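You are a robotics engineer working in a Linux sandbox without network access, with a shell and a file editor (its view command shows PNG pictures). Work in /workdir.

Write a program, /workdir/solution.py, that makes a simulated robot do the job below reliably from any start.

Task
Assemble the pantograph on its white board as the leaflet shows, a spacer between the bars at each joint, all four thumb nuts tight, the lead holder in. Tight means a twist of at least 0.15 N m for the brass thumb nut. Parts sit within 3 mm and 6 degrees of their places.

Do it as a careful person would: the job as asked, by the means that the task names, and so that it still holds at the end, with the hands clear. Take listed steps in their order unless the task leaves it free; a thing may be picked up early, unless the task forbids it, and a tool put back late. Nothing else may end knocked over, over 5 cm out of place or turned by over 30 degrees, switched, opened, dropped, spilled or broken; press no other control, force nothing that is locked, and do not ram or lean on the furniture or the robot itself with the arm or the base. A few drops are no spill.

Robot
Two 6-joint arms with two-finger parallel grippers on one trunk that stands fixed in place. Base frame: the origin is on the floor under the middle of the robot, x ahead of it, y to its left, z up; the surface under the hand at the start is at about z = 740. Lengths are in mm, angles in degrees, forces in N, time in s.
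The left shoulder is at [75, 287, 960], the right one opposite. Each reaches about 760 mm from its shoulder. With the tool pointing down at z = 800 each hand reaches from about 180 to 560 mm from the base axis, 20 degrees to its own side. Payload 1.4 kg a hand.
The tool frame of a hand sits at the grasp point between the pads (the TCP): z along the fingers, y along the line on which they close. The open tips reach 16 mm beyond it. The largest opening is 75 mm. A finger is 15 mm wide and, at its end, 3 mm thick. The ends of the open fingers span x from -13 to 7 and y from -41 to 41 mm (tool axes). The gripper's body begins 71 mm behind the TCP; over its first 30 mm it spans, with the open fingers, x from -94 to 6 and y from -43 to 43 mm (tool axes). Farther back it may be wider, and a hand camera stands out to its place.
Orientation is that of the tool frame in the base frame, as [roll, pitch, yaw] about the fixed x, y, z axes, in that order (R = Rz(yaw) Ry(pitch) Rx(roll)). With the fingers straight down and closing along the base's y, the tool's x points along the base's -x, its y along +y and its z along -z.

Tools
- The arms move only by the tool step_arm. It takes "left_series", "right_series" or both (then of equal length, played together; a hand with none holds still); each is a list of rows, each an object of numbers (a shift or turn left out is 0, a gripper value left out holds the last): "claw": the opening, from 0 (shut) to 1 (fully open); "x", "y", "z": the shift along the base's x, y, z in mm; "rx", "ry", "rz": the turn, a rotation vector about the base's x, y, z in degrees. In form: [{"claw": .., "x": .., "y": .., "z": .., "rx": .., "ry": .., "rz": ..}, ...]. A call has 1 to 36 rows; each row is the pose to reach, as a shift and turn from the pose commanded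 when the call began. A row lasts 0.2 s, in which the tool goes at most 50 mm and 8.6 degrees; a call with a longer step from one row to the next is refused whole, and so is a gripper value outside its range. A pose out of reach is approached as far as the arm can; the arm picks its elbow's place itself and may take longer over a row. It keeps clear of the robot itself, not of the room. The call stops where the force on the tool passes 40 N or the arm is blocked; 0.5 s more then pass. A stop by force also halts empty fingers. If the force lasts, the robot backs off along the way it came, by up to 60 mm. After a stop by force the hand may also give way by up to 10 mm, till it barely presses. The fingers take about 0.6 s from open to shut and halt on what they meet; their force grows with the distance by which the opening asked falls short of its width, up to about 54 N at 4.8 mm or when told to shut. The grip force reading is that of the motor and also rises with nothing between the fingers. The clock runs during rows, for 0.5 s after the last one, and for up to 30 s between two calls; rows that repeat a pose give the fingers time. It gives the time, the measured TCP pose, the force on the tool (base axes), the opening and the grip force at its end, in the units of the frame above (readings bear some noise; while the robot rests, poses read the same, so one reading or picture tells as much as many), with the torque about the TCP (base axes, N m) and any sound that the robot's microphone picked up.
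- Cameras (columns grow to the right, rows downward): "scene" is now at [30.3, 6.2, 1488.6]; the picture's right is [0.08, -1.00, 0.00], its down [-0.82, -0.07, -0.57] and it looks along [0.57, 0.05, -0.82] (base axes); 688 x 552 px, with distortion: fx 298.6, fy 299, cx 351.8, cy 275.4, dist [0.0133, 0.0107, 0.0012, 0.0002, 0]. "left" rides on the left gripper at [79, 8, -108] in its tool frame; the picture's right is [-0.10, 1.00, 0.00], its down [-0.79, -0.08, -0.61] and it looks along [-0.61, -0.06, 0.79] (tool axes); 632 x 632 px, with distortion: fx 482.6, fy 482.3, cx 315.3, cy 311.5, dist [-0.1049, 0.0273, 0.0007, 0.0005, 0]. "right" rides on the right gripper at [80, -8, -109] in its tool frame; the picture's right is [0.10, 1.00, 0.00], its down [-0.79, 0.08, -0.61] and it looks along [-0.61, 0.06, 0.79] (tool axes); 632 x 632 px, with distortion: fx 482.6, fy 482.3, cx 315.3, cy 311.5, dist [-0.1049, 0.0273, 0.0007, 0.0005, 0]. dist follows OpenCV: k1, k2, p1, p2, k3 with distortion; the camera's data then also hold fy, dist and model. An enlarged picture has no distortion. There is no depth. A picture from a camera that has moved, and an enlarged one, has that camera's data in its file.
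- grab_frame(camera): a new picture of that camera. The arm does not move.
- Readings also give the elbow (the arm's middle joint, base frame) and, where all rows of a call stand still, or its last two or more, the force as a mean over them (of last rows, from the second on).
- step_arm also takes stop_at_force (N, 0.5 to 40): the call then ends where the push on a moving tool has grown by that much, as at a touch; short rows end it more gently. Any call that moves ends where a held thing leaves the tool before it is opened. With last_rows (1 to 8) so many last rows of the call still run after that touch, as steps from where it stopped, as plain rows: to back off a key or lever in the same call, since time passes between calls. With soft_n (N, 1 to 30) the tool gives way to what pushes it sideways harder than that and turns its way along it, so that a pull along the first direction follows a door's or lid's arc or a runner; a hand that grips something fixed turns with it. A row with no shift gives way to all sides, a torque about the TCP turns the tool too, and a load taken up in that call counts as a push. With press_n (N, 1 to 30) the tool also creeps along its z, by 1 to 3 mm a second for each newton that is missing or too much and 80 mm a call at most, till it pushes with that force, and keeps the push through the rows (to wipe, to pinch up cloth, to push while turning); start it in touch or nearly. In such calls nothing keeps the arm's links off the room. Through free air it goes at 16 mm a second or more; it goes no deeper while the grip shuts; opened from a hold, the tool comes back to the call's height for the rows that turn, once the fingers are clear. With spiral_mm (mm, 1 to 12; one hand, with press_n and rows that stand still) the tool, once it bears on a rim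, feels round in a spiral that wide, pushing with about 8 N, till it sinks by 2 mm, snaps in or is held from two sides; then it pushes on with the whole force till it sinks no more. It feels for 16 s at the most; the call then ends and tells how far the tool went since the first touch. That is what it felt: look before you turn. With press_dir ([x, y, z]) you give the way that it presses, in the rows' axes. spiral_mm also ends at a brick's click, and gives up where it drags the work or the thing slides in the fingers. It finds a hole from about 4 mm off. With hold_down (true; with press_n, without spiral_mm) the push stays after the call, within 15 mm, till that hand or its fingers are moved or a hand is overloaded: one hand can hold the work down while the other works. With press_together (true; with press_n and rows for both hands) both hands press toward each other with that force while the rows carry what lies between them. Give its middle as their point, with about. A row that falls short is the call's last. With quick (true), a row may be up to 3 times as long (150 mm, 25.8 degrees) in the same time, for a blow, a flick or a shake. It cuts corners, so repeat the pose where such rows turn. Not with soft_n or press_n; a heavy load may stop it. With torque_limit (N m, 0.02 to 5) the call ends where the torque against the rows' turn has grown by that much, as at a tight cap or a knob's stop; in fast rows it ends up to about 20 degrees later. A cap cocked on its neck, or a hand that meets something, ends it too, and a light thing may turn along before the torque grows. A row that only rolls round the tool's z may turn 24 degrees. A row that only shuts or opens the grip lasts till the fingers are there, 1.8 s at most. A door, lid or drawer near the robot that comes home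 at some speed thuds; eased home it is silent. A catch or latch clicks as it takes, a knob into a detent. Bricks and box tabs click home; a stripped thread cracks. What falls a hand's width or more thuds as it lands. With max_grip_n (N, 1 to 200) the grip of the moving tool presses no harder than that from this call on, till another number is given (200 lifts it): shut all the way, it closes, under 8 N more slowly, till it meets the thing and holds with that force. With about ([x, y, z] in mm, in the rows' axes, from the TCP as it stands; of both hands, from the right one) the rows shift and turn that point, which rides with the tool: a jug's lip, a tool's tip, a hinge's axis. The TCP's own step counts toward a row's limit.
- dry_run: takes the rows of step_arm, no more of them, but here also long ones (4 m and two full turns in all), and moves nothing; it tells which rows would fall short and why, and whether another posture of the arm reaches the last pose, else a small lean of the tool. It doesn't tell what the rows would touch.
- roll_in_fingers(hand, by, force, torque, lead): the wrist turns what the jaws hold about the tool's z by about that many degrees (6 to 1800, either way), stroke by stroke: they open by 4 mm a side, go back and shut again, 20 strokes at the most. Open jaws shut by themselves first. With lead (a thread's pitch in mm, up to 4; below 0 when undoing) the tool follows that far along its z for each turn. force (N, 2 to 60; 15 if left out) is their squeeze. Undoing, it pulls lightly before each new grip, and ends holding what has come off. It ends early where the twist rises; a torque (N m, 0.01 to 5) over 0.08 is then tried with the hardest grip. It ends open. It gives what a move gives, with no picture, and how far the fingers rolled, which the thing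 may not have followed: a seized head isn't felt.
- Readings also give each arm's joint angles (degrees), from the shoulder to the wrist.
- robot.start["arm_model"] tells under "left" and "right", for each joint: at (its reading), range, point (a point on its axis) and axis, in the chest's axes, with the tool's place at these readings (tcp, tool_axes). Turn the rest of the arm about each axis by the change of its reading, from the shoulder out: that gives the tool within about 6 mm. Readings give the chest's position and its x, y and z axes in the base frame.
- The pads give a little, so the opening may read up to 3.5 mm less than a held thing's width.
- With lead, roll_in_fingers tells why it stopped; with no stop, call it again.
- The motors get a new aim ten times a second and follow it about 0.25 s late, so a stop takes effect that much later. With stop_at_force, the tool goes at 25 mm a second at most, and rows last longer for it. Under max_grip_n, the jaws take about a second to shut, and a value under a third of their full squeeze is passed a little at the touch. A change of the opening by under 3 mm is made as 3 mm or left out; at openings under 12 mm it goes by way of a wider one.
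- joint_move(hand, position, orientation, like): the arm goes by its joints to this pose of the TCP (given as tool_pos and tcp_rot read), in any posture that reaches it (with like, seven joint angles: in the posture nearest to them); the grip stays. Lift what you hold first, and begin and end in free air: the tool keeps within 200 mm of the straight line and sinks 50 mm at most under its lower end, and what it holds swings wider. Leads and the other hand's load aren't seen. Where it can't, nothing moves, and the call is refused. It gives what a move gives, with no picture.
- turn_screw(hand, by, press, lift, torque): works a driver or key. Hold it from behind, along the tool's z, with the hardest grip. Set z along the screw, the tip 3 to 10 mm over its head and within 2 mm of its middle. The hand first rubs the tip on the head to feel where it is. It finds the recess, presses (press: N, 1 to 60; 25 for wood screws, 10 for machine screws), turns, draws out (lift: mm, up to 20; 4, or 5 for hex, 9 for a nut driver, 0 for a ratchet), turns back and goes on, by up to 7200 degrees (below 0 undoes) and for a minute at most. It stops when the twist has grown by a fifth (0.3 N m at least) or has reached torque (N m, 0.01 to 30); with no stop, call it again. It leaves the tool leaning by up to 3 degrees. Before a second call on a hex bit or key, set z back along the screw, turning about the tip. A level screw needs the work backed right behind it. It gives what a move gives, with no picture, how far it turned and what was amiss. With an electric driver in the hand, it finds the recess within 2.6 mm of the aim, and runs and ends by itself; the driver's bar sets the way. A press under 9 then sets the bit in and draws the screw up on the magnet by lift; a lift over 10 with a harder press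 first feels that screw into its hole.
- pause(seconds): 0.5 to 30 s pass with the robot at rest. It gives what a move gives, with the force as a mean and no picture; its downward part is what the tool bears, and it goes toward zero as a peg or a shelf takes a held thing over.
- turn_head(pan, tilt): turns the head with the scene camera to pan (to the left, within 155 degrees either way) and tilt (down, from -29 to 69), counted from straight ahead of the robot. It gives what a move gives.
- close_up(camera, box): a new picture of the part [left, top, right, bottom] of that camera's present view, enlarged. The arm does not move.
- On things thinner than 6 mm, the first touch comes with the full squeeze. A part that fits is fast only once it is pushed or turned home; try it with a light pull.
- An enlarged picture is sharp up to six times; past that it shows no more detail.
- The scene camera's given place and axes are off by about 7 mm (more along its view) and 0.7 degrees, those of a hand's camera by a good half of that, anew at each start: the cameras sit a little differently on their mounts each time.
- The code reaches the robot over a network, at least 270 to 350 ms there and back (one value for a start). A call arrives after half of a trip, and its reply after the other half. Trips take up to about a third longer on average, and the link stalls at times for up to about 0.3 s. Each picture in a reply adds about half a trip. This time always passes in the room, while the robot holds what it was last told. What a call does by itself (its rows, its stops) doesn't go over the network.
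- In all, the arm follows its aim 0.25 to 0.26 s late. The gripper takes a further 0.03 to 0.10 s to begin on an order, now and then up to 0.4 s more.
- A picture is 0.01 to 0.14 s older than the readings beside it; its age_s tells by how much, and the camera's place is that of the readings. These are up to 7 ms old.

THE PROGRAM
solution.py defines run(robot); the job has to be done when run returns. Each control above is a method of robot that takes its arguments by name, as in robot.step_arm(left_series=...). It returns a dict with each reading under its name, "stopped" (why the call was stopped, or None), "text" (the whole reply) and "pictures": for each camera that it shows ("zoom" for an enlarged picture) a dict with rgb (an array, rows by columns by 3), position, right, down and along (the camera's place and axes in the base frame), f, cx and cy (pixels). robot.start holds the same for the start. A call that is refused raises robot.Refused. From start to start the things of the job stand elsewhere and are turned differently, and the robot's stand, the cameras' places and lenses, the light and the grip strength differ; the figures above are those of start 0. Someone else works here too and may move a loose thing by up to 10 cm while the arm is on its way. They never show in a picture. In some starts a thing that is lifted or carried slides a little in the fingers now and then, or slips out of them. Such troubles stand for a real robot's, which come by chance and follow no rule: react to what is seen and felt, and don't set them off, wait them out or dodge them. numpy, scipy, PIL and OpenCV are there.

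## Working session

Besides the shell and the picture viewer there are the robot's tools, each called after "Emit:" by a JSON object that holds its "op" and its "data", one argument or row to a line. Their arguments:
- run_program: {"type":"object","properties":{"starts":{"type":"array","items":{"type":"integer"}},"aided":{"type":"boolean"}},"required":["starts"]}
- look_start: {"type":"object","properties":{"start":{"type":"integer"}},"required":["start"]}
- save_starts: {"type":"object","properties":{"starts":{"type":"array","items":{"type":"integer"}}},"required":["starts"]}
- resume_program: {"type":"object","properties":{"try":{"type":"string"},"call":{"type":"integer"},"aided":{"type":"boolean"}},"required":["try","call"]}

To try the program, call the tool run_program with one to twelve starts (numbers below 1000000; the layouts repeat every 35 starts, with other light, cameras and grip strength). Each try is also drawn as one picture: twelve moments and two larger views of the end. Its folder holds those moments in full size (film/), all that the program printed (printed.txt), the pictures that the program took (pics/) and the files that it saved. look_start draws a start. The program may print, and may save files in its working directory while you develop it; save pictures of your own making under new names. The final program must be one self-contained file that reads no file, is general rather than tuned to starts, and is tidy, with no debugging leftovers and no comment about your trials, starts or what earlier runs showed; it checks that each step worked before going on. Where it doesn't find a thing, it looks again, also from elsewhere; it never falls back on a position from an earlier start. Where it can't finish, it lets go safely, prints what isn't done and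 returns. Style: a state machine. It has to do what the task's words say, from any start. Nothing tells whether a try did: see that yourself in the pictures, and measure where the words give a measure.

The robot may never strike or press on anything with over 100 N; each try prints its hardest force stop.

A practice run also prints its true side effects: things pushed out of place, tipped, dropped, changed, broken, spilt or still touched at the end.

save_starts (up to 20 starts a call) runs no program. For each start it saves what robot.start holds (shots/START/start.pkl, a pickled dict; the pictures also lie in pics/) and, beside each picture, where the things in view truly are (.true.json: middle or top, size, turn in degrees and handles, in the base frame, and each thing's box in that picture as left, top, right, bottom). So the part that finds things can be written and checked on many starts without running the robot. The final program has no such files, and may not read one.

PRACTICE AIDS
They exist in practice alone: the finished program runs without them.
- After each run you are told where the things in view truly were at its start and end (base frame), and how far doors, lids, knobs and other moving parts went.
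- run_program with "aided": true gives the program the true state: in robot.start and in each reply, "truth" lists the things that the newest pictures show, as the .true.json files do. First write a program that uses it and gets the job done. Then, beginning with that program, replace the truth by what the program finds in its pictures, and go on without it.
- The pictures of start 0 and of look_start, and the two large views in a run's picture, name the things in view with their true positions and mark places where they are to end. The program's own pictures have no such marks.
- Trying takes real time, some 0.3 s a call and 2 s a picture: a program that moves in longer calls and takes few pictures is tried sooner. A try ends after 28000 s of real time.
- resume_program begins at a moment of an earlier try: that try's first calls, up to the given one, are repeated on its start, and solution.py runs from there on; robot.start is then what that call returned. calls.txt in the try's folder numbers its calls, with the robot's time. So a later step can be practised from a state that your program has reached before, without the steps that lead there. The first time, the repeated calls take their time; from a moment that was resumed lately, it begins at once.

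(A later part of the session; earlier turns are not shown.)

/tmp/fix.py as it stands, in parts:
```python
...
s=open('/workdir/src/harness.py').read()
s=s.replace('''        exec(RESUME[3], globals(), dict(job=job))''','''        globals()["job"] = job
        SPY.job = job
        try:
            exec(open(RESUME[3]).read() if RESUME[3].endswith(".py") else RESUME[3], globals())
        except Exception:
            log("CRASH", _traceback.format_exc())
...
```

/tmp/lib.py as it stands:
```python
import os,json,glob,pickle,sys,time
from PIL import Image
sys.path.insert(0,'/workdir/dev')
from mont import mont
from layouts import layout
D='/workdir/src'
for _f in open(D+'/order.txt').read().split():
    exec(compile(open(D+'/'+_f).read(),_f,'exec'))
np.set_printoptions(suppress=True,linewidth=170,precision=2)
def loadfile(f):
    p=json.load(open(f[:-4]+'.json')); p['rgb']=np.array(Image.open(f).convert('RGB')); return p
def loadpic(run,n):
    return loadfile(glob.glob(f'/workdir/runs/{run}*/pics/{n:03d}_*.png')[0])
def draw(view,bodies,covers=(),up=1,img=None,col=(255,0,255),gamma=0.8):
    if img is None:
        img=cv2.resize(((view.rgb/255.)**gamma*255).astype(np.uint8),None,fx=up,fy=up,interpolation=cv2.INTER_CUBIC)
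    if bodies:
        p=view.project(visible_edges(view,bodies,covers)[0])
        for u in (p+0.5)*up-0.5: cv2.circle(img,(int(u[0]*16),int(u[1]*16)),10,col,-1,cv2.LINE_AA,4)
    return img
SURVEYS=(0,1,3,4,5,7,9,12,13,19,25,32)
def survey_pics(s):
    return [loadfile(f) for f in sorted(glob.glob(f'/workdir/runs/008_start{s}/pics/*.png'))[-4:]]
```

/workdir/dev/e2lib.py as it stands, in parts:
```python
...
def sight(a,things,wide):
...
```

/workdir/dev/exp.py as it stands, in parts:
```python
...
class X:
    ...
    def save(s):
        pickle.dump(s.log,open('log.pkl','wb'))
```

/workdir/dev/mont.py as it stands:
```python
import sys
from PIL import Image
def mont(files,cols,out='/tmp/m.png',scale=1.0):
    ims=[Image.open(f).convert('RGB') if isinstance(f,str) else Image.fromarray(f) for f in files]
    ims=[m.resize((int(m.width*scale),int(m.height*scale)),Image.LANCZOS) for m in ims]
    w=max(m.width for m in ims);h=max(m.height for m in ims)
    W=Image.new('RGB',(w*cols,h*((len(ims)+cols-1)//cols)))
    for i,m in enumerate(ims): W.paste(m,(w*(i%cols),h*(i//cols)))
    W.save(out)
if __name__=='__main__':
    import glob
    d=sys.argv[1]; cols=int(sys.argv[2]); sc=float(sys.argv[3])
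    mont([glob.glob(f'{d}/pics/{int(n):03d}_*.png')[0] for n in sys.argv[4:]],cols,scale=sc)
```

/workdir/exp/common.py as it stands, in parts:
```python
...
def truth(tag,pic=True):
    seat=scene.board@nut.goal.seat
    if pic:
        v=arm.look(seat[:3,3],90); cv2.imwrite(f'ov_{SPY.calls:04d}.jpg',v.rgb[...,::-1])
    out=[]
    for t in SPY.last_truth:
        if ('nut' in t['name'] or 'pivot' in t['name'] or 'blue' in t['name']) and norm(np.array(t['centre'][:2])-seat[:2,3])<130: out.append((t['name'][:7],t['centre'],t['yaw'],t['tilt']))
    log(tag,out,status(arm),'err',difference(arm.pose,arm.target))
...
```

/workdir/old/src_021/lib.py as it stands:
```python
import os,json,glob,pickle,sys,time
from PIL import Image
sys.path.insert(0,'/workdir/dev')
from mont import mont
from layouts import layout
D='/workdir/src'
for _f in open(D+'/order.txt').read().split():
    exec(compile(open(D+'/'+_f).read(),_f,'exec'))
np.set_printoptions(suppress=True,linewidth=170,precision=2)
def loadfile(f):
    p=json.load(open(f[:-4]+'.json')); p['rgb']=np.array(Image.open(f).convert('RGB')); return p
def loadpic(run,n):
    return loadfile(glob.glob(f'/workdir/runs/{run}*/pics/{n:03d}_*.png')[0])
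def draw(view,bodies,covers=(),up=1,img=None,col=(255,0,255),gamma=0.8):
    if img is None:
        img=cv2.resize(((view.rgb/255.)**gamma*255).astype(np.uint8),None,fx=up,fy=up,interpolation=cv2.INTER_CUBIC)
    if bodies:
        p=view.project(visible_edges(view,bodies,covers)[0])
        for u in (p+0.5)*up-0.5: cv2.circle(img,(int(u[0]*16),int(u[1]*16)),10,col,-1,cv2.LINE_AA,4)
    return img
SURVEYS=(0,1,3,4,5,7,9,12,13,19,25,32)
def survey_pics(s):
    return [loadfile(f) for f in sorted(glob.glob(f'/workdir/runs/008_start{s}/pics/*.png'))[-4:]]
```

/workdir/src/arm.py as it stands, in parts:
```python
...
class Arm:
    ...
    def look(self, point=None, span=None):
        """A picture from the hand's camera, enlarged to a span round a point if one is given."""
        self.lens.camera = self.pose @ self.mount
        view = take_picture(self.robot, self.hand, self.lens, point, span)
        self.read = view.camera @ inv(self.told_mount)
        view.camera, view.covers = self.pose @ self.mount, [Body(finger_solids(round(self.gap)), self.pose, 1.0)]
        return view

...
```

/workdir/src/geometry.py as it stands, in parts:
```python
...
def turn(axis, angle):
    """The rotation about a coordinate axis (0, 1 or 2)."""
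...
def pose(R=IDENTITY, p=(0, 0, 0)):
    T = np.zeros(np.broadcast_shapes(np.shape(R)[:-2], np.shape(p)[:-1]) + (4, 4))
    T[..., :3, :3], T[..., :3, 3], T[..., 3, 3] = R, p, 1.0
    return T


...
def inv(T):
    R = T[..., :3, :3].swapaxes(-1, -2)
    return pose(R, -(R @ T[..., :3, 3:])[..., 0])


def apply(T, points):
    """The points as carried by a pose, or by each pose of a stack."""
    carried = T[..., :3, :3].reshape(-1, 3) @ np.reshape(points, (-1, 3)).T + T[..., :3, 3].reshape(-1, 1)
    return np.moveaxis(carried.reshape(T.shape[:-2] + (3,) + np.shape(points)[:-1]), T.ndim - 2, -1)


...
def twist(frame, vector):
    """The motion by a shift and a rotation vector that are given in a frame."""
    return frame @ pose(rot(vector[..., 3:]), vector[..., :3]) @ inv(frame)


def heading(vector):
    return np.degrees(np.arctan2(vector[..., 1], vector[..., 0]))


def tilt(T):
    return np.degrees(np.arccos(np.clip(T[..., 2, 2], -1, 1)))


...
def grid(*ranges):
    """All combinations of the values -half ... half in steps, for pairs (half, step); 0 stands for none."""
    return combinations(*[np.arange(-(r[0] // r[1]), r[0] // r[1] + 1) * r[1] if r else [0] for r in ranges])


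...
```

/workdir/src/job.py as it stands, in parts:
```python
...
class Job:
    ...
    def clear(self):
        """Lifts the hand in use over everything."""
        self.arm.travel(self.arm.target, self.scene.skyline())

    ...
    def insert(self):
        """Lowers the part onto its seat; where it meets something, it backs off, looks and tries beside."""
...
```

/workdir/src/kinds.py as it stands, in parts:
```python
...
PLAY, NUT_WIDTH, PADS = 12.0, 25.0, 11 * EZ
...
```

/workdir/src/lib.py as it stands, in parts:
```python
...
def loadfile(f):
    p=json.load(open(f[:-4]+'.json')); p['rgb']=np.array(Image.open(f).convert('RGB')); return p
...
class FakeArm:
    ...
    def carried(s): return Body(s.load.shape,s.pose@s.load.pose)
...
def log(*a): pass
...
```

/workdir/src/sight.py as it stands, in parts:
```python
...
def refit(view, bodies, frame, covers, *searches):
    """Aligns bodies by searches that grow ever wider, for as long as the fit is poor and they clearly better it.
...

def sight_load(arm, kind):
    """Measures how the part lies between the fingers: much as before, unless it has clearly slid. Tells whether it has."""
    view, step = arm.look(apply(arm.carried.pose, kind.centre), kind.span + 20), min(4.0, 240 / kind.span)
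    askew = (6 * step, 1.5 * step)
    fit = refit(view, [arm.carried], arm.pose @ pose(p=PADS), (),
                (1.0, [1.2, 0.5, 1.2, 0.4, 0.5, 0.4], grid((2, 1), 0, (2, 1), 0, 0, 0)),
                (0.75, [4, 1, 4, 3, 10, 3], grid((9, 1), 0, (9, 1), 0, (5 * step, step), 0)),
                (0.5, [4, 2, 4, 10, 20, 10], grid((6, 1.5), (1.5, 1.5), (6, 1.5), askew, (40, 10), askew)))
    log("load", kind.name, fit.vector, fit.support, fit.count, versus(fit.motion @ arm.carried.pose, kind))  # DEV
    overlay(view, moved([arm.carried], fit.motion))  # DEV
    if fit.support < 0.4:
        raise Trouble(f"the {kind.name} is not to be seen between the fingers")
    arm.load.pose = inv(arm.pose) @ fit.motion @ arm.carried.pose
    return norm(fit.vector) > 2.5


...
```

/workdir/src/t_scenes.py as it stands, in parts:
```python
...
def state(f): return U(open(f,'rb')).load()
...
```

```bash
cd /workdir; grep -n "load" runs/027_start97/log.txt | head -40; ls runs/027_start97/pics | head -30; ls runs/027_start97/*.pkl | head -20; cat src/t_scenes.py
```

```text
85:[73 194s] load green pencil socket [-1.1 -0.1 -0.3 -0.1 -0.3  0.1] 0.75 348 truth [509.0, -327.0, 826.0] tilt 0 yaw 158.0 d [ 1.7  2.6 -0.4] mytilt 0.2
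89:[75 199s] load green pencil socket [-0.4  0.   0.4 -0.   0.3  0. ] 0.79 346 truth [411.0, -36.0, 827.0] tilt 1 yaw -174.0 d [ 0.   0.9 -0.7] mytilt 0.7
102:[83 211s] load green pencil socket [ 1.2 -0.1 -1.2  0.1  0.5 -0. ] 0.87 350 truth [411.0, -35.0, 778.0] tilt 0 yaw -174.0 d [ 0.6 -0.4  0.1] mytilt 0.5
131:[105 245s] load red tracer pivot [-0.7  0.1 -1.  -0.1 -0.1  0. ] 0.8 300 truth [619.0, -182.0, 830.0] tilt 0 yaw -159.0 d [ 2.5  0.3 -1.7] mytilt 0.1
135:[107 250s] load red tracer pivot [-0.   0.   0.1  0.   0.  -0.1] 0.79 300 truth [399.0, 82.0, 828.0] tilt 1 yaw -84.0 d [-0.4  4.5 -1.1] mytilt 0.4
152:[117 264s] load red tracer pivot [-0.  0.  0.  0.  0. -0.] 0.66 300 truth [395.0, 84.0, 780.0] tilt 0 yaw -84.0 d [ 1.5  3.5 -1.1] mytilt 0.1
184:[140 299s] load black pivot [-0.3 -0.2 -1.7  1.6  0.1  1.9] 0.79 307 truth [514.0, -211.0, 831.0] tilt 0 yaw -167.0 d [ 2.2 -0.3 -0.3] mytilt 0.1
189:[142 304s] load black pivot [-0.1  0.   0.3  0.   0.1  0.1] 0.68 307 truth [576.0, 102.0, 832.0] tilt 0 yaw -86.0 d [ 0.7  3.9 -1.9] mytilt 0.4
209:[154 322s] load black pivot [-0.2  0.2 -0.4 -0.3  2.6 -1.3] 0.75 307 truth [575.0, 104.0, 779.0] tilt 1 yaw -86.0 d [ 3.   2.  -0.8] mytilt 2.6
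228:[166 338s] load black pivot [-0.1  0.   0.1 -0.   0.   0. ] 0.53 305 truth [576.0, 105.0, 778.0] tilt 3 yaw -87.0 d [ 2.1  2.  -0.9] mytilt 0.3
247:[178 354s] load black pivot [ 0.3 -0.   0.1 -0.  -0.   0. ] 0.62 309 truth [576.0, 105.0, 780.0] tilt 3 yaw -87.0 d [ 1.4  2.  -0.9] mytilt 0.1
263:[188 367s] load black pivot [-0.2  0.   0.   0.   0.1  0. ] 0.72 307 truth [575.0, 104.0, 779.0] tilt 3 yaw -87.0 d [ 2.5  2.3 -0.3] mytilt 0.4
276:[196 378s] load black pivot [ 0.1 -0.  -0.1 -0.   0.   0. ] 0.68 309 truth [575.0, 104.0, 779.0] tilt 3 yaw -87.0 d [ 1.8  2.7 -0.4] mytilt 0.1
292:[206 392s] load black pivot [ 0.1 -0.  -0.  -0.  -0.   0. ] 0.6 311 truth [576.0, 103.0, 780.0] tilt 3 yaw -87.0 d [ 1.5  2.3 -0.3] mytilt 0.3
308:[216 406s] load black pivot [ 0.  -0.  -0.1 -0.  -0.  -0. ] 0.62 311 truth [577.0, 106.0, 779.0] tilt 3 yaw -87.0 d [ 1.5  1.5 -0.7] mytilt 0.0
321:[224 416s] load black pivot [-0.4  0.  -0.   0.   0.   0. ] 0.69 308 truth [574.0, 103.0, 780.0] tilt 3 yaw -88.0 d [ 2.1  2.2 -0. ] mytilt 0.2
337:[234 430s] load black pivot [ 0.4 -0.  -0.1 -0.   0.   0. ] 0.65 311 truth [576.0, 105.0, 778.0] tilt 3 yaw -88.0 d [1.5 1.9 0.3] mytilt 0.1
356:[246 447s] load black pivot [-0.6  0.  -0.  -0.  -0.   0. ] 0.6 305 truth [576.0, 105.0, 778.0] tilt 3 yaw -88.0 d [2.2 2.  0.1] mytilt 0.4
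372:[256 460s] load black pivot [-0.1  0.   0.3 -0.  -0.1  0. ] 0.64 304 truth [576.0, 105.0, 778.0] tilt 3 yaw -88.0 d [ 3.2  1.4 -0.5] mytilt 0.4
385:[264 471s] load black pivot [ 0.3 -0.  -0.2  0.1  0.1 -0. ] 0.71 307 truth [574.0, 103.0, 780.0] tilt 3 yaw -88.0 d [ 2.1  3.2 -0.4] mytilt 0.3
419:[282 506s] load black pivot [-0.9  0.1 -1.2  0.   0.  -0. ] 0.75 306 truth [513.0, -210.0, 831.0] tilt 1 yaw -169.0 d [ 3.  -1.6 -0.6] mytilt 0.4
424:[284 510s] load black pivot [-0.   0.   0.1  0.   0.1 -0. ] 0.68 307 truth [576.0, 100.0, 829.0] tilt 1 yaw -84.0 d [ 1.   4.5 -1.2] mytilt 0.6
453:[305 543s] load black pivot [-1.2  0.1 -0.5 -0.  -0.   0. ] 0.8 152 truth [688.0, -174.0, 820.0] tilt 90 yaw -161.0 d [ 4.   0.5 -0.3] mytilt 90.2
457:[307 549s] load black pivot [-0.2  0.1  0.3  0.  -0.1 -0. ] 0.86 152 truth [488.0, 2.0, 813.0] tilt 91 yaw -77.0 d [-1.7  5.3  0.3] mytilt 90.2
472:[323 582s] load black pivot [-1.2 -0.1 -0.7  0.  -0.5  0.1] 1.0 30 truth [490.0, 3.0, 816.0] tilt 90 yaw -105.0 d [ 1.2 -2.5  0.6] mytilt 90.5
476:[325 589s] load black pivot [ 0.2  0.1  0.   0.  -0.3 -0.1] 0.82 34 truth [480.0, 158.0, 831.0] tilt 1 yaw -84.0 d [ 0.4 -1.3 -1. ] mytilt 0.4
502:[345 628s] load black pivot [-4.8  0.1  4.5 -0.4  0.2  0.5] 0.96 125 truth [689.0, -120.0, 840.0] tilt 89 yaw -101.0 d [ 1.3  7.  -0.9] mytilt 90.2
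506:[347 634s] load black pivot [-0.   0.   0.1  0.   0.2 -0. ] 0.9 125 truth [489.0, 6.0, 816.0] tilt 90 yaw 26.0 d [-0.1  5.7 -0.5] mytilt 90.5
515:[361 665s] load black pivot [-0.8 -0.1 -0.7  0.  -0.   0.1] 1.0 34 truth [485.0, 6.0, 814.0] tilt 90 yaw 26.0 d [0.6 0.8 0.4] mytilt 90.1
519:[363 670s] load black pivot [ 0.2  0.1 -0.1  0.  -0.1 -0.1] 0.89 37 truth [377.0, 449.0, 831.0] tilt 0 yaw 9.0 d [-1.6  4.8 -0.7] mytilt 0.5
529:[376 692s] load black pivot [-1.2  0.1 -0.5  0.   0.1 -0. ] 0.7 271 truth [379.0, 451.0, 828.0] tilt 0 yaw 10.0 d [-0.4  1.  -0.2] mytilt 0.4
534:[378 697s] load black pivot [ 1.   0.2  0.4  0.5 -2.5  0.5] 0.81 275 truth [492.0, 32.0, 830.0] tilt 0 yaw 97.0 d [-0.1  2.2 -1.1] mytilt 2.5
537:[380 700s] load black pivot [ 0.  0. -0.  0. -0.  0.] 0.77 275 truth [492.0, 33.0, 829.0] tilt 3 yaw 97.0 d [ 0.3  2.3 -1.1] mytilt 0.2
584:[404 740s] load long brown bar [-0.3  0.  -0.6  0.   0.1  0.2] 0.99 334 truth [501.0, 374.0, 808.0] tilt 0 yaw 0.0 d [ 0.7 -1.1  1.3] mytilt 0.1
588:[406 744s] load long brown bar [-0.2  0.   0.3 -0.  -0.1  0. ] 0.97 337 truth [481.0, 158.0, 820.0] tilt 0 yaw -28.0 d [ 0.3 -0.2 -0.3] mytilt 0.0
609:[420 764s] load long brown bar [ 0. -0. -0. -0. -0.  0.] 1.0 336 truth [481.0, 158.0, 794.0] tilt 0 yaw -28.0 d [-0.2  0.4  0.2] mytilt 0.2
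612:[422 767s] load long brown bar [ 0.  0. -0. -0.  0.  0.] 0.96 335 truth [481.0, 158.0, 786.0] tilt 0 yaw -28.0 d [ 0.1  0.2 -0.2] mytilt 0.1
615:[424 770s] load long brown bar [ 0.  -0.  -0.1 -0.   0.   0. ] 0.97 335 truth [481.0, 158.0, 780.0] tilt 0 yaw -28.0 d [ 0.5  0.5 -0.3] mytilt 0.1
618:[426 773s] load long brown bar [ 0.  -0.  -0.1 -0.   0.   0. ] 0.98 335 truth [481.0, 158.0, 772.0] tilt 0 yaw -28.0 d [ 0.3 -0.3  0.4] mytilt 0.1
632:[438 791s] load short pale bar [-0.3  0.1 -0.2 -0.  -0.2 -0.1] 0.99 345 truth [504.0, 318.0, 809.0] tilt 0 yaw 0.0 d [0.2 0.1 0.3] mytilt 0.3
000_left.json
000_left.png
000_right.json
000_right.png
000_scene.json
000_scene.png
005_scene.json
005_scene.png
006_zoom.json
006_zoom.png
007_zoom.json
007_zoom.png
008_zoom.json
008_zoom.png
009_zoom.json
009_zoom.png
014_zoom.json
014_zoom.png
016_zoom.json
016_zoom.png
019_left.json
019_left.png
022_left.json
022_left.png
025_left.json
025_left.png
028_left.json
028_left.png
030_left.json
030_left.png
runs/027_start97/state_0000_SURVEY.pkl
runs/027_start97/state_0008_CALIBRATE.pkl
runs/027_start97/state_0066_CHOOSE.pkl
runs/027_start97/state_0066_FETCH.pkl
runs/027_start97/state_0073_CARRY.pkl
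runs/027_start97/state_0075_INSERT.pkl
runs/027_start97/state_0097_CHECK.pkl
runs/027_start97/state_0098_CHOOSE.pkl
runs/027_start97/state_0098_FETCH.pkl
runs/027_start97/state_0105_CARRY.pkl
runs/027_start97/state_0107_INSERT.pkl
runs/027_start97/state_0131_CHECK.pkl
runs/027_start97/state_0132_CHOOSE.pkl
runs/027_start97/state_0132_FETCH.pkl
runs/027_start97/state_0140_CARRY.pkl
runs/027_start97/state_0142_INSERT.pkl
runs/027_start97/state_0264_RECOVER.pkl
runs/027_start97/state_0268_SURVEY.pkl
runs/027_start97/state_0274_CHOOSE.pkl
runs/027_start97/state_0274_FETCH.pkl
"""Dumps /tmp/scene{layout}.pkl from the CALIBRATE checkpoints of runs, and compares with the truth."""
import sys; sys.path.insert(0,'/workdir/src')
import lib
from lib import *
from t_plan import NAMES
class U(pickle.Unpickler):
    def persistent_load(s,key): return None if key=='SPY' else eval(key,vars(lib))
    def find_class(s,m,n): return getattr(lib,n) if hasattr(lib,n) and not m.startswith(('numpy','builtins')) else super().find_class(m,n)
def state(f): return U(open(f,'rb')).load()
if __name__=='__main__':
  for d in sorted(glob.glob(f'/workdir/runs/{sys.argv[1]}*')):
    n=int(d.split('start')[1])%35; sc=state(sorted(glob.glob(d+'/state_*CALIBRATE.pkl'))[0]).scene
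    pickle.dump((sc.board,[sc.mats[RACK],sc.mats[STANDS]],sc.leaflet,sc.front,[p.pose for p in sc.parts]),open(f'/tmp/scene{n}.pkl','wb'))
    L=layout(n); b=[t for t in L if t['name']=='pantograph board'][0]; off=np.r_[np.array(b['centre'][:2])-sc.board[:2,3],0]; out=[]
    for t in L:
        k=NAMES.get(t['name'])
        if k is None: continue
        s=k.shape.skin; c=(s.min(0)+s.max(0))/2
        ps=[p for p in sc.parts if p.kind is k and p.pose is not None]
        p=min(ps,key=lambda p:norm(apply(p.pose,c)+off-t['centre'])); e=apply(p.pose,c)+off-t['centre']
        if norm(e)>4 or t['tilt']>3 or tilt(p.pose)>3: out.append(f"{t['name'][:5]}{np.round(e)} tilt {t['tilt']}/{tilt(p.pose):.0f} hd {heading(p.pose[:3,2]):.0f}")
    print(n,'off',off[:2].round(),'missing',[p.kind.name for p in sc.missing()],*out)
```

```bash
cd /workdir; cat > src/t_load.py <<'EOF'
"""Replays the looks at the load of a run (pivots only) and compares tilt and yaw with the truth."""
import sys,re; sys.path.insert(0,'/workdir/src')
import lib
from lib import *
from t_scenes import state
np.set_printoptions(precision=1)
class R:
    def close_up(s,**k): return {'pictures':{'zoom':s.pic}}
fits=[]
def lg(*a):
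    if a[0].strip()=='search': fits.append(round(a[2],2))
lib.log=lg
res=[]
for d in sorted(sum((glob.glob(f'/workdir/runs/{a}') for a in sys.argv[2:]),[])):
    L=[re.match(r'\[(\d+) \d+s\] (.*)',l) for l in open(d+'/log.txt')]; L=[(int(m[1]),m[2]) for m in L if m]
    fresh=False
    for c,r in L:
        if r.startswith('== FETCH'): fresh=True
        if not r.startswith('load ') or not re.search(sys.argv[1],r): continue
        if fresh:
            f=glob.glob(f'{d}/state_{c:04d}_CARRY.pkl')
            if not f: continue
            job=state(f[0]); arm=job.arm; arm.robot=R(); kind=job.route.part.kind
            m=re.search(r'\[(.*?)\]',r); v=np.array(m[1].split(),float)
            arm.load.pose=inv(twist(pose(p=PADS),v))@arm.load.pose
            arm.load.pose=pose(inv(job.grasp.tool)[:3,:3],arm.load.pose[:3,3])
        arm.robot.pic=loadfile(glob.glob(f'{d}/pics/{c:03d}_zoom.png')[0]); fits.clear()
        try: sight_load(arm,kind)
        except Trouble as e: print('trouble',e)
        T=arm.carried.pose; m=re.search(r'tilt (\S+) yaw (\S+) d .* mytilt (\S+)',r)
        if m and float(m[1])<20:
            ey=(heading(T[:3,0])-float(m[2])+45)%90-45
            res.append((abs(tilt(T)-float(m[1])),abs(float(m[3])-float(m[1])),abs(ey)))
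            if res[-1][0]>1.5 or res[-1][1]>1.5 or (abs(ey)>2.5 and kind.turns==4) or os.environ.get('V'): print(d[-7:],c,kind.name[:5],'w',job.grasp.width,'first' if fresh else '     ','lean',round(180-tilt(arm.pose)),'true',m[1],'old',m[3],'new %.1f'%tilt(T),'yaw err %.1f'%ey,fits,flush=True)
        fresh=False
res=np.array(res); print(len(res),res.mean(0).round(3).tolist(),(res>1.5).sum(0))
EOF
time python3 src/t_load.py 'pivot|socket' '027_*'
```

```text
Traceback (most recent call last):
  File "/workdir/src/t_load.py", line 27, in <module>
    arm.robot.pic=loadfile(glob.glob(f'{d}/pics/{c:03d}_zoom.png')[0]); fits.clear()
                           ~~~~~~~~~~~~~~~~~~~~~~~~~~~~~~~~~~~~~~~^^^
IndexError: list index out of range

real	0m1.554s
user	0m1.822s
sys	0m0.112s
```

```bash
cd /workdir; for d in runs/027*; do echo $d $(ls $d/pics/*.png | wc -l) $(ls $d/pics/*.png | sed 's/.*\///' | sort -n | tail -1); done; ls runs/027_start70/pics/*.png | sed 's/.*\///' | sort -n | tr '\n' ' ' | cut -c1-1500; df -h /workdir | tail -1
```

```text
runs/027_start70 268 955_zoom.png
runs/027_start74 260 945_zoom.png
runs/027_start76 220 777_zoom.png
runs/027_start78 224 776_zoom.png
runs/027_start79 243 941_zoom.png
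runs/027_start83 234 868_zoom.png
runs/027_start84 242 840_zoom.png
runs/027_start85 227 784_zoom.png
runs/027_start86 233 820_zoom.png
runs/027_start88 223 827_zoom.png
runs/027_start90 223 770_zoom.png
runs/027_start97 342 1037_zoom.png
000_left.png 000_right.png 000_scene.png 005_scene.png 006_zoom.png 007_zoom.png 008_zoom.png 010_zoom.png 014_zoom.png 016_zoom.png 019_left.png 022_left.png 025_left.png 027_left.png 030_left.png 032_left.png 035_left.png 038_left.png 041_left.png 043_left.png 046_left.png 052_zoom.png 054_zoom.png 057_right.png 060_right.png 062_right.png 065_right.png 067_right.png 070_right.png 072_right.png 075_right.png 077_right.png 080_right.png 082_right.png 085_scene.png 086_zoom.png 088_zoom.png 095_zoom.png 098_zoom.png 099_right.png 101_right.png 103_right.png 105_right.png 108_right.png 110_right.png 113_zoom.png 114_right.png 116_right.png 119_right.png 121_right.png 127_zoom.png 130_zoom.png 135_zoom.png 138_zoom.png 139_right.png 141_right.png 143_right.png 150_zoom.png 152_zoom.png 159_zoom.png 161_zoom.png 172_zoom.png 178_zoom.png 180_zoom.png 189_zoom.png 198_zoom.png 200_zoom.png 201_left.png 203_left.png 206_left.png 208_left.png 210_left.png 216_zoom.png 220_zoom.png 225_zoom.png 227_zoom.png 237_zoom.png 244_zoom.png 246_zoom.png 247_left.png 249_left.png 251_left.png 257_zoom.png 261_zoom.png 267_zoom.png 269_zoom.png 270_right.png 272_right.png 275_right.png 277_right.png 280_zoom.png 281_right.png 283_right.png 285_right.png 287_right.png 290_zoom.png 291_right.png 293_right.png 296_right.png 298_right.png 301_zoom.png 302_right.png 304_right.png 306_right.png 309_zoom.png 310_right.png 312_right.png 314_right.png 317_zoom.png 318_right.png 321_right.png 323_right
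/dev/vda        252G  6.2G   75G   8% /
```

```bash
cd /workdir; python3 - <<'EOF'
import re
s=open('src/t_load.py').read()
s=s.replace("    fresh=False\n    for c,r in L:","    fresh=False; pics=picmap(d)\n    for c,r in L:")
s=s.replace("loadfile(glob.glob(f'{d}/pics/{c:03d}_zoom.png')[0])","loadfile(pics[c])")
open('src/t_load.py','w').write(s)
s=open('src/lib.py').read()
s+='''def picmap(d):
    calls=[int(l.split()[0]) for l in open(d+'/raw.txt') if l.split()[2] in('grab_frame','close_up','turn_head')]
    files=sorted((f for f in glob.glob(d+'/pics/*.png') if not os.path.basename(f).startswith('000')),key=lambda f:int(os.path.basename(f).split('_')[0]))
    if len(calls)!=len(files): calls=[int(l.split()[0]) for l in open(d+'/raw.txt') if l.split()[2] in('grab_frame','close_up')]
    assert len(calls)==len(files),(len(calls),len(files))
    return dict(zip(calls,files))
'''
open('src/lib.py','w').write(s)
EOF
time python3 src/t_load.py 'pivot|socket' '027_*'
```

```text
start74 198 black w 6 first lean 40 true 1 old 0.4 new 0.4 yaw err 2.8 [0.79]
start79 130 black w 6       lean 48 true 0 old 3.0 new 3.1 yaw err 2.4 [0.59, 0.85]
start79 138 black w 6       lean 51 true 3 old 0.1 new 0.1 yaw err 2.3 [0.83]
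start79 142 black w 6       lean 51 true 3 old 0.1 new 0.1 yaw err 2.5 [0.74, 0.83]
start83 142 black w 6 first lean 0 true 0 old 2.3 new 2.3 yaw err -0.2 [0.51, 0.83]
start83 144 black w 6       lean 2 true 2 old 0.1 new 0.1 yaw err 0.2 [0.79]
start85 98 red t w 6       lean 35 true 0 old 0.4 new 2.8 yaw err 2.5 [0.62, 0.81]
start85 143 black w 6       lean 35 true 0 old 2.2 new 2.2 yaw err -0.5 [0.55, 0.74]
start85 157 black w 6       lean 37 true 2 old 0.2 new 0.2 yaw err 0.3 [0.71, 0.71]
start86 93 red t w 6 first lean 20 true 1 old 0.5 new 0.5 yaw err 2.8 [0.6, 0.71]
start86 95 red t w 6       lean 20 true 1 old 0.2 new 0.2 yaw err 2.7 [0.67, 0.73]
start86 113 black w 6 first lean 40 true 1 old 0.1 new 0.1 yaw err 2.7 [0.61, 0.74]
start86 115 black w 6       lean 40 true 0 old 0.2 new 0.2 yaw err 2.6 [0.61, 0.71]
start88 115 black w 6 first lean 48 true 0 old 0.3 new 0.3 yaw err 2.6 [0.7, 0.78]
start90 94 red t w 6 first lean 10 true 0 old 0.3 new 0.3 yaw err -2.9 [0.73, 0.81]
start97 154 black w 6       lean 44 true 1 old 2.6 new 2.6 yaw err 2.4 [0.56, 0.75]
start97 166 black w 6       lean 47 true 3 old 0.3 new 0.3 yaw err 2.6 [0.54, 0.68]
start97 178 black w 6       lean 47 true 3 old 0.1 new 0.1 yaw err 3.0 [0.62, 0.54]
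start97 188 black w 6       lean 47 true 3 old 0.4 new 0.4 yaw err 2.9 [0.72, 0.79]
start97 196 black w 6       lean 47 true 3 old 0.1 new 0.1 yaw err 2.4 [0.68, 0.74]
start97 206 black w 6       lean 47 true 3 old 0.3 new 0.3 yaw err 2.8 [0.6, 0.72]
start97 216 black w 6       lean 47 true 3 old 0.0 new 0.0 yaw err 2.7 [0.62, 0.76]
start97 224 black w 6       lean 47 true 3 old 0.2 new 0.2 yaw err 3.6 [0.69, 0.68]
start97 234 black w 6       lean 47 true 3 old 0.1 new 0.1 yaw err 3.7 [0.66, 0.73]
start97 246 black w 6       lean 47 true 3 old 0.4 new 0.4 yaw err 3.9 [0.6, 0.67]
start97 256 black w 6       lean 47 true 3 old 0.4 new 0.4 yaw err 3.7 [0.65, 0.7]
start97 264 black w 6       lean 47 true 3 old 0.3 new 0.3 yaw err 3.6 [0.72, 0.71]
start97 378 black w 6       lean 0 true 0 old 2.5 new 2.5 yaw err -2.4 [0.58, 0.81]
start97 380 black w 6       lean 3 true 3 old 0.2 new 0.2 yaw err -1.7 [0.77]
153 [0.701, 0.683, 1.032] [22 21 37]
real	0m59.496s
user	0m58.558s
sys	0m1.194s
```

```bash
cd /workdir; python3 - <<'EOF'
s=open('src/sight.py').read()
old=s[s.index('def sight_load('):s.index('    log("load"')]
new='''def sight_load(arm, kind):
    """Measures how the part lies between the fingers: much as before, unless it has clearly slid. Tells whether it has.

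    Held by its thin neck, it may also have rolled about its own axis.
    """
    view, step = arm.look(apply(arm.carried.pose, kind.centre), kind.span + 20), min(4.0, 240 / kind.span)
    upright = turn(1, heading(arm.load.pose[[2, 0], 2]))
    askew, (roll, rolls) = (6 * step, 1.5 * step), (4.0, (12, 3)) if arm.gap < 16 and kind.turns == 4 else (0.4, 0)
    fit = refit(view, [arm.carried], arm.pose @ pose(upright, PADS), (),
                (1.0, [1.2, 0.5, 1.2, 0.4, 0.5, roll], grid((2, 1), 0, (2, 1), 0, 0, rolls)),
                (0.75, [4, 1, 4, 3, 10, 3], grid((9, 1), 0, (9, 1), 0, (5 * step, step), 0)),
                (0.5, [4, 2, 4, 10, 20, 10], grid((6, 1.5), (1.5, 1.5), (6, 1.5), askew, (40, 10), askew)))
'''
s=s.replace(old,new)
open('src/sight.py','w').write(s)
EOF
time python3 src/t_load.py 'pivot|socket' '027_*'
```

```text
start76 193 black w 6       lean 20 true 0 old 0.4 new 0.3 yaw err -2.8 [0.7, 0.77]
start78 115 black w 6 first lean 40 true 0 old 0.1 new 0.1 yaw err -2.8 [0.71, 0.82]
start79 120 black w 6       lean 48 true 1 old 0.2 new 0.4 yaw err 3.2 [0.66, 0.83]
start79 130 black w 6       lean 48 true 0 old 3.0 new 3.0 yaw err 2.6 [0.63, 0.86]
start79 138 black w 6       lean 51 true 3 old 0.1 new 0.1 yaw err 2.8 [0.83]
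start79 142 black w 6       lean 51 true 3 old 0.1 new 0.2 yaw err 2.9 [0.74, 0.83]
start83 142 black w 6 first lean 0 true 0 old 2.3 new 2.3 yaw err -0.2 [0.5, 0.83]
start83 144 black w 6       lean 2 true 2 old 0.1 new 0.1 yaw err 0.1 [0.76]
start83 188 black w 6       lean 52 true 2 old 0.6 new 2.2 yaw err 6.7 [0.83]
start85 98 red t w 6       lean 35 true 0 old 0.4 new 0.4 yaw err 2.7 [0.66, 0.8]
start85 117 black w 6 first lean 35 true 1 old 0.1 new 0.2 yaw err 2.9 [0.65, 0.77]
start85 119 black w 6       lean 35 true 1 old 0.1 new 0.1 yaw err 2.8 [0.68, 0.71]
start85 143 black w 6       lean 35 true 0 old 2.2 new 0.0 yaw err -0.8 [0.59, 0.74]
start85 157 black w 6       lean 37 true 2 old 0.2 new 2.4 yaw err -0.4 [0.65, 0.7]
start88 115 black w 6 first lean 48 true 0 old 0.3 new 0.3 yaw err 2.8 [0.69, 0.78]
start88 117 black w 6       lean 48 true 0 old 0.5 new 0.5 yaw err 3.0 [0.63, 0.77]
start90 138 black w 6       lean 28 true 0 old 0.2 new 0.2 yaw err -2.9 [0.67, 0.79]
start97 154 black w 6       lean 44 true 1 old 2.6 new 2.5 yaw err 1.2 [0.56, 0.74]
start97 166 black w 6       lean 47 true 3 old 0.3 new 0.5 yaw err -2.4 [0.66, 0.7]
start97 178 black w 6       lean 47 true 3 old 0.1 new 0.1 yaw err -2.0 [0.65, 0.67]
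start97 188 black w 6       lean 47 true 3 old 0.4 new 0.5 yaw err 1.6 [0.66, 0.75]
start97 196 black w 6       lean 47 true 3 old 0.1 new 0.2 yaw err 2.3 [0.67, 0.74]
start97 206 black w 6       lean 47 true 3 old 0.3 new 0.3 yaw err 2.5 [0.7, 0.73]
start97 216 black w 6       lean 47 true 3 old 0.0 new 2.3 yaw err 5.6 [0.55, 0.76]
start97 224 black w 6       lean 47 true 3 old 0.2 new 2.2 yaw err 7.0 [0.68, 0.67]
start97 234 black w 6       lean 47 true 3 old 0.1 new 2.2 yaw err 6.9 [0.72, 0.71]
start97 246 black w 6       lean 47 true 3 old 0.4 new 1.0 yaw err 4.9 [0.48, 0.67]
start97 256 black w 6       lean 47 true 3 old 0.4 new 1.1 yaw err 4.6 [0.71, 0.71]
start97 264 black w 6       lean 47 true 3 old 0.3 new 1.0 yaw err 2.8 [0.72, 0.7]
start97 378 black w 6       lean 0 true 0 old 2.5 new 2.4 yaw err -2.3 [0.59, 0.83]
start97 380 black w 6       lean 3 true 3 old 0.2 new 0.3 yaw err -1.7 [0.77]
153 [0.606, 0.683, 1.197] [16 21 40]
real	1m5.203s
user	1m3.353s
sys	0m2.285s
```

```bash
cd /workdir; cat src/ovs.py dev/mont.py; python3 - <<'EOF'
import sys; sys.path.insert(0,'dev')
from PIL import Image
fs=['027_start97/ov_0142.jpg','027_start97/ov_0154.jpg','027_start97/ov_0166.jpg','027_start79/ov_0120.jpg','027_start83/ov_0142.jpg','027_start85/ov_0098.jpg']
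W=Image.new('RGB',(632*3,632*2))
for i,f in enumerate(fs): W.paste(Image.open('runs/'+f).resize((632,632)),(632*(i%3),632*(i//3)))
W.save('/tmp/m.png')
EOF
```

```text
import sys,glob,cv2,numpy as np
sys.path.insert(0,'/workdir/dev')
run,cols,scale=sys.argv[1],int(sys.argv[2]),float(sys.argv[3])
ims=[]
for n in sys.argv[4:]:
    num=''.join(c for c in n if c.isdigit()); suf=n[len(num):]
    fs=sorted(glob.glob(f'/workdir/runs/{run}*/ov_{int(num):04d}{suf}.jpg')) or sorted(glob.glob(f'/workdir/runs/{run}*/ov_{int(num):04d}*.jpg'))
    im=cv2.imread(fs[0]); im=cv2.resize(im,(int(632*scale),int(632*scale*im.shape[0]/im.shape[1])),interpolation=cv2.INTER_AREA)
    cv2.putText(im,n,(4,16),0,0.55,(0,255,255),2); ims.append(im)
h=max(i.shape[0] for i in ims); w=ims[0].shape[1]
out=np.zeros((h*((len(ims)-1)//cols+1),w*cols,3),np.uint8)
for k,i in enumerate(ims): out[k//cols*h:k//cols*h+i.shape[0],k%cols*w:k%cols*w+w]=i
cv2.imwrite('/tmp/m.png',out)
import sys
from PIL import Image
def mont(files,cols,out='/tmp/m.png',scale=1.0):
    ims=[Image.open(f).convert('RGB') if isinstance(f,str) else Image.fromarray(f) for f in files]
    ims=[m.resize((int(m.width*scale),int(m.height*scale)),Image.LANCZOS) for m in ims]
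    w=max(m.width for m in ims);h=max(m.height for m in ims)
    W=Image.new('RGB',(w*cols,h*((len(ims)+cols-1)//cols)))
    for i,m in enumerate(ims): W.paste(m,(w*(i%cols),h*(i//cols)))
    W.save(out)
if __name__=='__main__':
    import glob
    d=sys.argv[1]; cols=int(sys.argv[2]); sc=float(sys.argv[3])
    mont([glob.glob(f'{d}/pics/{int(n):03d}_*.png')[0] for n in sys.argv[4:]],cols,scale=sc)
```

View /tmp/m.png

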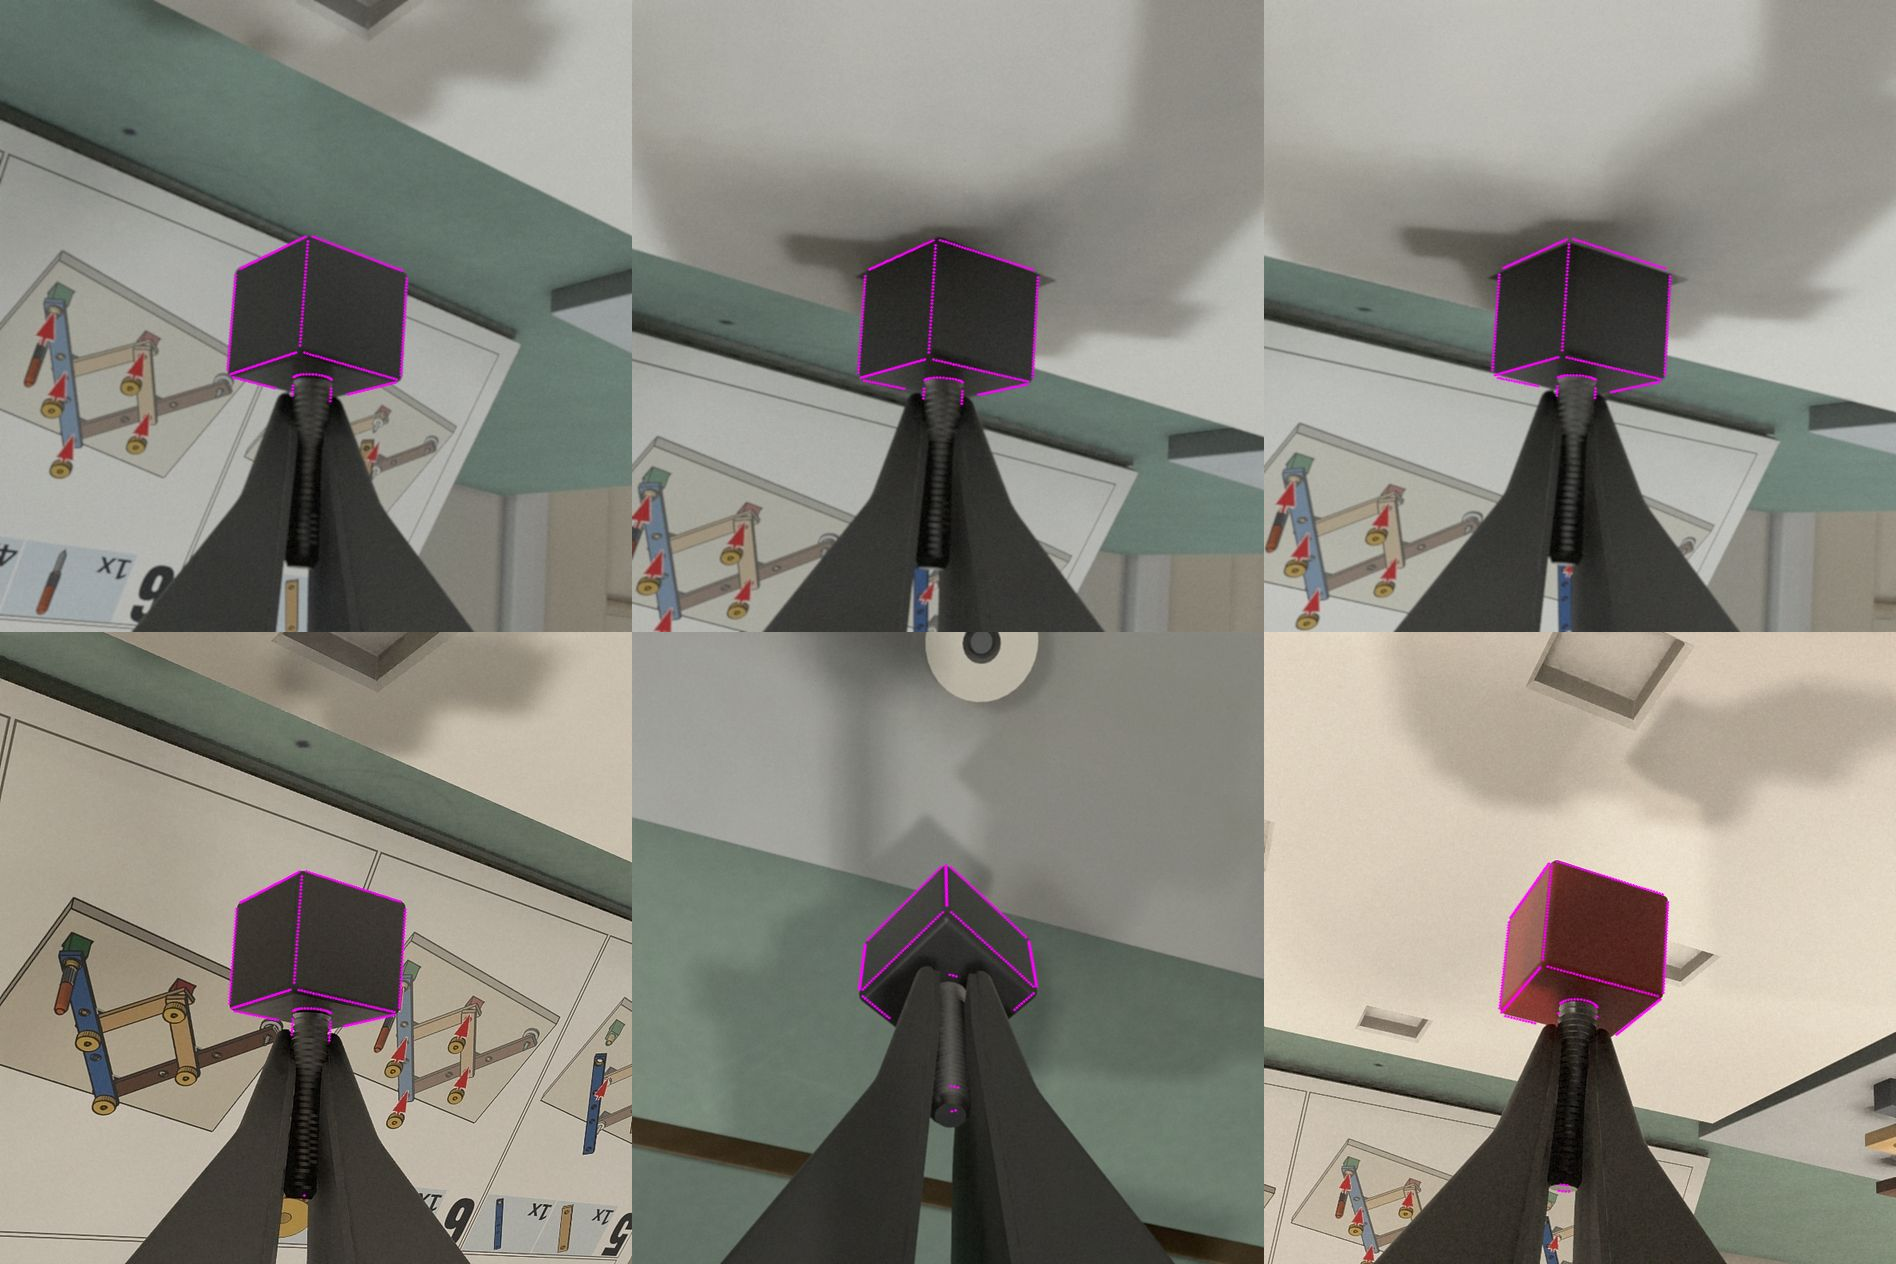

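```bash
cd /workdir; cp old/src_027/sight.py src/sight.py; head -14 runs/027_start70/calls.txt | cut -c1-150; head -12 runs/027_start70/raw.txt | cut -c1-120; for r in 70 74 79 97; do echo $r $(wc -l < runs/027_start$r/calls.txt) $(wc -l < runs/027_start$r/raw.txt); done; sed -n 186,230p runs/027_start97/log.txt | cut -c1-220
```

```text
1 4.6 s step_arm
2 7.9 s step_arm
3 9.3 s turn_head
4 9.6 s grab_frame
5 12.3 s close_up
6 13.4 s close_up
7 14.7 s close_up
8 15.4 s close_up
9 36.7 s step_arm
10 38.3 s step_arm
11 38.6 s close_up
12 41.0 s step_arm
13 41.3 s close_up
14 43.6 s step_arm
1 4.6 step_arm {'left_series': 19} [181.3, 526.8, 974.3] [178.7, 9.7, -118.2] [-0.9, -0.6, -1.1] [-0.03, -0.02, 0.0] 74.
2 7.9 step_arm {'right_series': 12} [181.3, -527.0, 975.7] [-178.6, 10.0, 118.6] [2.0, -2.0, 0.3] [0.03, 0.03, -0.04] 74
3 9.3 turn_head {'pan': 0, 'tilt': 56}
4 9.3 grab_frame {'camera': 'scene'}
5 9.3 close_up {'camera': 'scene', 'box': [252, 211, 394, 325]}
6 9.3 close_up {'camera': 'scene', 'box': [113, 194, 311, 352]}
7 9.3 close_up {'camera': 'scene', 'box': [333, 193, 531, 352]}
8 9.3 close_up {'camera': 'scene', 'box': [224, 194, 423, 353]}
9 36.7 step_arm {'left_series': 25} [531.8, 109.9, 862.0] [-179.5, 15.1, 158.3] [-4.1, -0.1, -0.4] [-0.01, 0.02, 0.0] 74
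10 38.3 step_arm {'left_series': 4} [531.9, 109.9, 862.0] [-179.5, 15.1, 158.3] [-2.2, 0.7, -0.8] [0.0, -0.02, -0.01] 74
11 38.3 close_up {'camera': 'left', 'box': [94, 53, 539, 499]}
12 41.0 step_arm {'left_series': 4} [531.8, 110.6, 861.1] [-179.4, 14.9, 158.3] [-2.2, 0.8, -0.4] [-0.01, -0.02, 0.02] 1
70 894 894
74 884 884
79 879 879
97 976 976
[140 299s] CARRY True [580.  109.4 759. ] lean 44.05
[142 304s]     search 1.0 0.68 [-0.1  0.   0.3  0.   0.1  0.1]
[142 304s]     search 0.75 0.77 [-0.3  0.3  0.2 -0.3  3.5 -1.5]
[142 304s] load black pivot [-0.1  0.   0.3  0.   0.1  0.1] 0.68 307 truth [576.0, 102.0, 832.0] tilt 0 yaw -86.0 d [ 0.7  3.9 -1.9] mytilt 0.4
[142 304s] == INSERT real 620 cpu 76
[143 304s]     search 1.0 0.98 [-2.   1.6 -0.4 -0.   0.   0.2]
[143 304s] board [-2.   1.6 -0.4 -0.   0.   0.2] 0.98 836
[143 304s]   line (0, 0) 6.0 [[2.2, -1.9, 48.0], [2.2, -1.9, 48.0]] [-0.2  0.3 -0.7]
[145 309s]     search 1.0 0.95 [ 1.8 -0.9 -0.5 -0.1  0.  -0.2]
[145 309s] board [ 1.8 -0.9 -0.5 -0.1  0.  -0.2] 0.95 636
[145 309s]   line (0, 0) 6.0 [[-1.9, 1.3, -2.7], [-1.9, 1.3, -2.7]] [0.2 0.1 0.5]
[147 312s]     search 1.0 0.93 [-0.3 -0.1 -0.8 -0.1  0.   0. ]
[147 312s] board [-0.3 -0.1 -0.8 -0.1  0.   0. ] 0.93 731
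[147 312s]   line (0, 0) 6.0 [[-0.1, 0.8, 3.2], [-0.1, 0.8, 3.2]] [-0.1 -0.1  0.2]
[149 314s]     search 1.0 0.95 [ 0.2 -0.4 -0.6 -0.1  0.  -0.1]
[149 314s] board [ 0.2 -0.4 -0.6 -0.1  0.  -0.1] 0.95 653
[149 314s]   line (0, 0) 6.0 [[-0.2, -0.7, -1.5], [-0.2, -0.7, -1.5]] [0.1 0.1 0.3]
[151 317s]     search 1.0 0.94 [-0.6  0.4 -0.8 -0.1  0.   0.1]
[151 317s] board [-0.6  0.4 -0.8 -0.1  0.   0.1] 0.94 704
[151 317s]   line (0, 0) 6.0 [[0.8, 0.3, 1.1], [0.8, 0.3, 1.1]] [-0.1 -0.3 -0.3]
[152 320s]   step 0.0 over 3.98 off [ 1.4  1.3  4.   0.3 -0.6 -0.4] F[-2.0, -2.3, 1.3] T[-0.03, 0.02, -0.02] gap 4.0
[154 322s]     search 1.0 0.56 [-0.  -0.  -0.5  0.   0.1 -0. ]
[154 322s]     search 0.75 0.75 [-0.2  0.2 -0.4 -0.3  2.6 -1.3]
[154 322s] load black pivot [-0.2  0.2 -0.4 -0.3  2.6 -1.3] 0.75 307 truth [575.0, 104.0, 779.0] tilt 1 yaw -86.0 d [ 3.   2.  -0.8] mytilt 2.6
[155 322s]     search 1.0 0.97 [ 1.3 -0.  -0.3 -0.   0.   0. ]
[155 322s] board [ 1.3 -0.  -0.3 -0.   0.   0. ] 0.97 620
[155 322s]   line (0, 0) 3.98 [[-0.2, -1.1, -1.9], [-0.2, -1.1, -1.9]] [-2.2  1.2  0.7]
[157 325s]     search 1.0 0.91 [-0.6 -0.  -0.5 -0.1  0.  -0. ]
[157 325s] board [-0.6 -0.  -0.5 -0.1  0.  -0. ] 0.91 678
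[157 325s]   line (0, 0) 3.98 [[-1.1, -0.1, 1.8], [-1.1, -0.1, 1.8]] [-0.1  0.2  0.2]
[159 328s]     search 1.0 0.91 [-0.3 -0.4 -0.7 -0.1  0.  -0. ]
[159 328s] board [-0.3 -0.4 -0.7 -0.1  0.  -0. ] 0.91 685
[159 328s]   line (0, 0) 3.98 [[0.1, 1.2, 1.7], [0.1, 1.2, 1.7]] [-0.1  0.2  0.2]
[161 331s]     search 1.0 0.91 [ 0.4 -0.  -0.7 -0.1  0.  -0. ]
[161 331s] board [ 0.4 -0.  -0.7 -0.1  0.  -0. ] 0.91 667
[161 331s]   line (0, 0) 3.98 [[1.3, 0.3, 0.7], [1.3, 0.3, 0.7]] [ 0.3 -0.2  0.1]
[163 334s]     search 1.0 0.92 [-0.1  0.3 -0.6 -0.1  0.   0.1]
[163 334s] board [-0.1  0.3 -0.6 -0.1  0.   0.1] 0.92 631
[163 334s]   line (0, 0) 3.98 [[-0.7, 0.0, -0.9], [-0.7, 0.0, -0.9]] [ 0.1 -0.1 -0. ]
[164 337s]   step 0.0 over 3.73 off [ 0.7  0.9  3.7  0.2 -0.2 -0.1] F[-1.8, -0.4, 3.2] T[-0.07, 0.1, 0.03] gap 4.0
[166 338s]     search 1.0 0.53 [-0.1  0.   0.1 -0.   0.   0. ]
[166 338s]     search 0.75 0.68 [-2.2 -0.   3.6  0.9 -0.2  0.7]
[166 338s] load black pivot [-0.1  0.   0.1 -0.   0.   0. ] 0.53 305 truth [576.0, 105.0, 778.0] tilt 3 yaw -87.0 d [ 2.1  2.  -0.9] mytilt 0.3
[167 338s]     search 1.0 0.94 [ 0.6  0.4 -0.3 -0.   0.   0. ]
[167 338s] board [ 0.6  0.4 -0.3 -0.   0.   0. ] 0.94 616
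```

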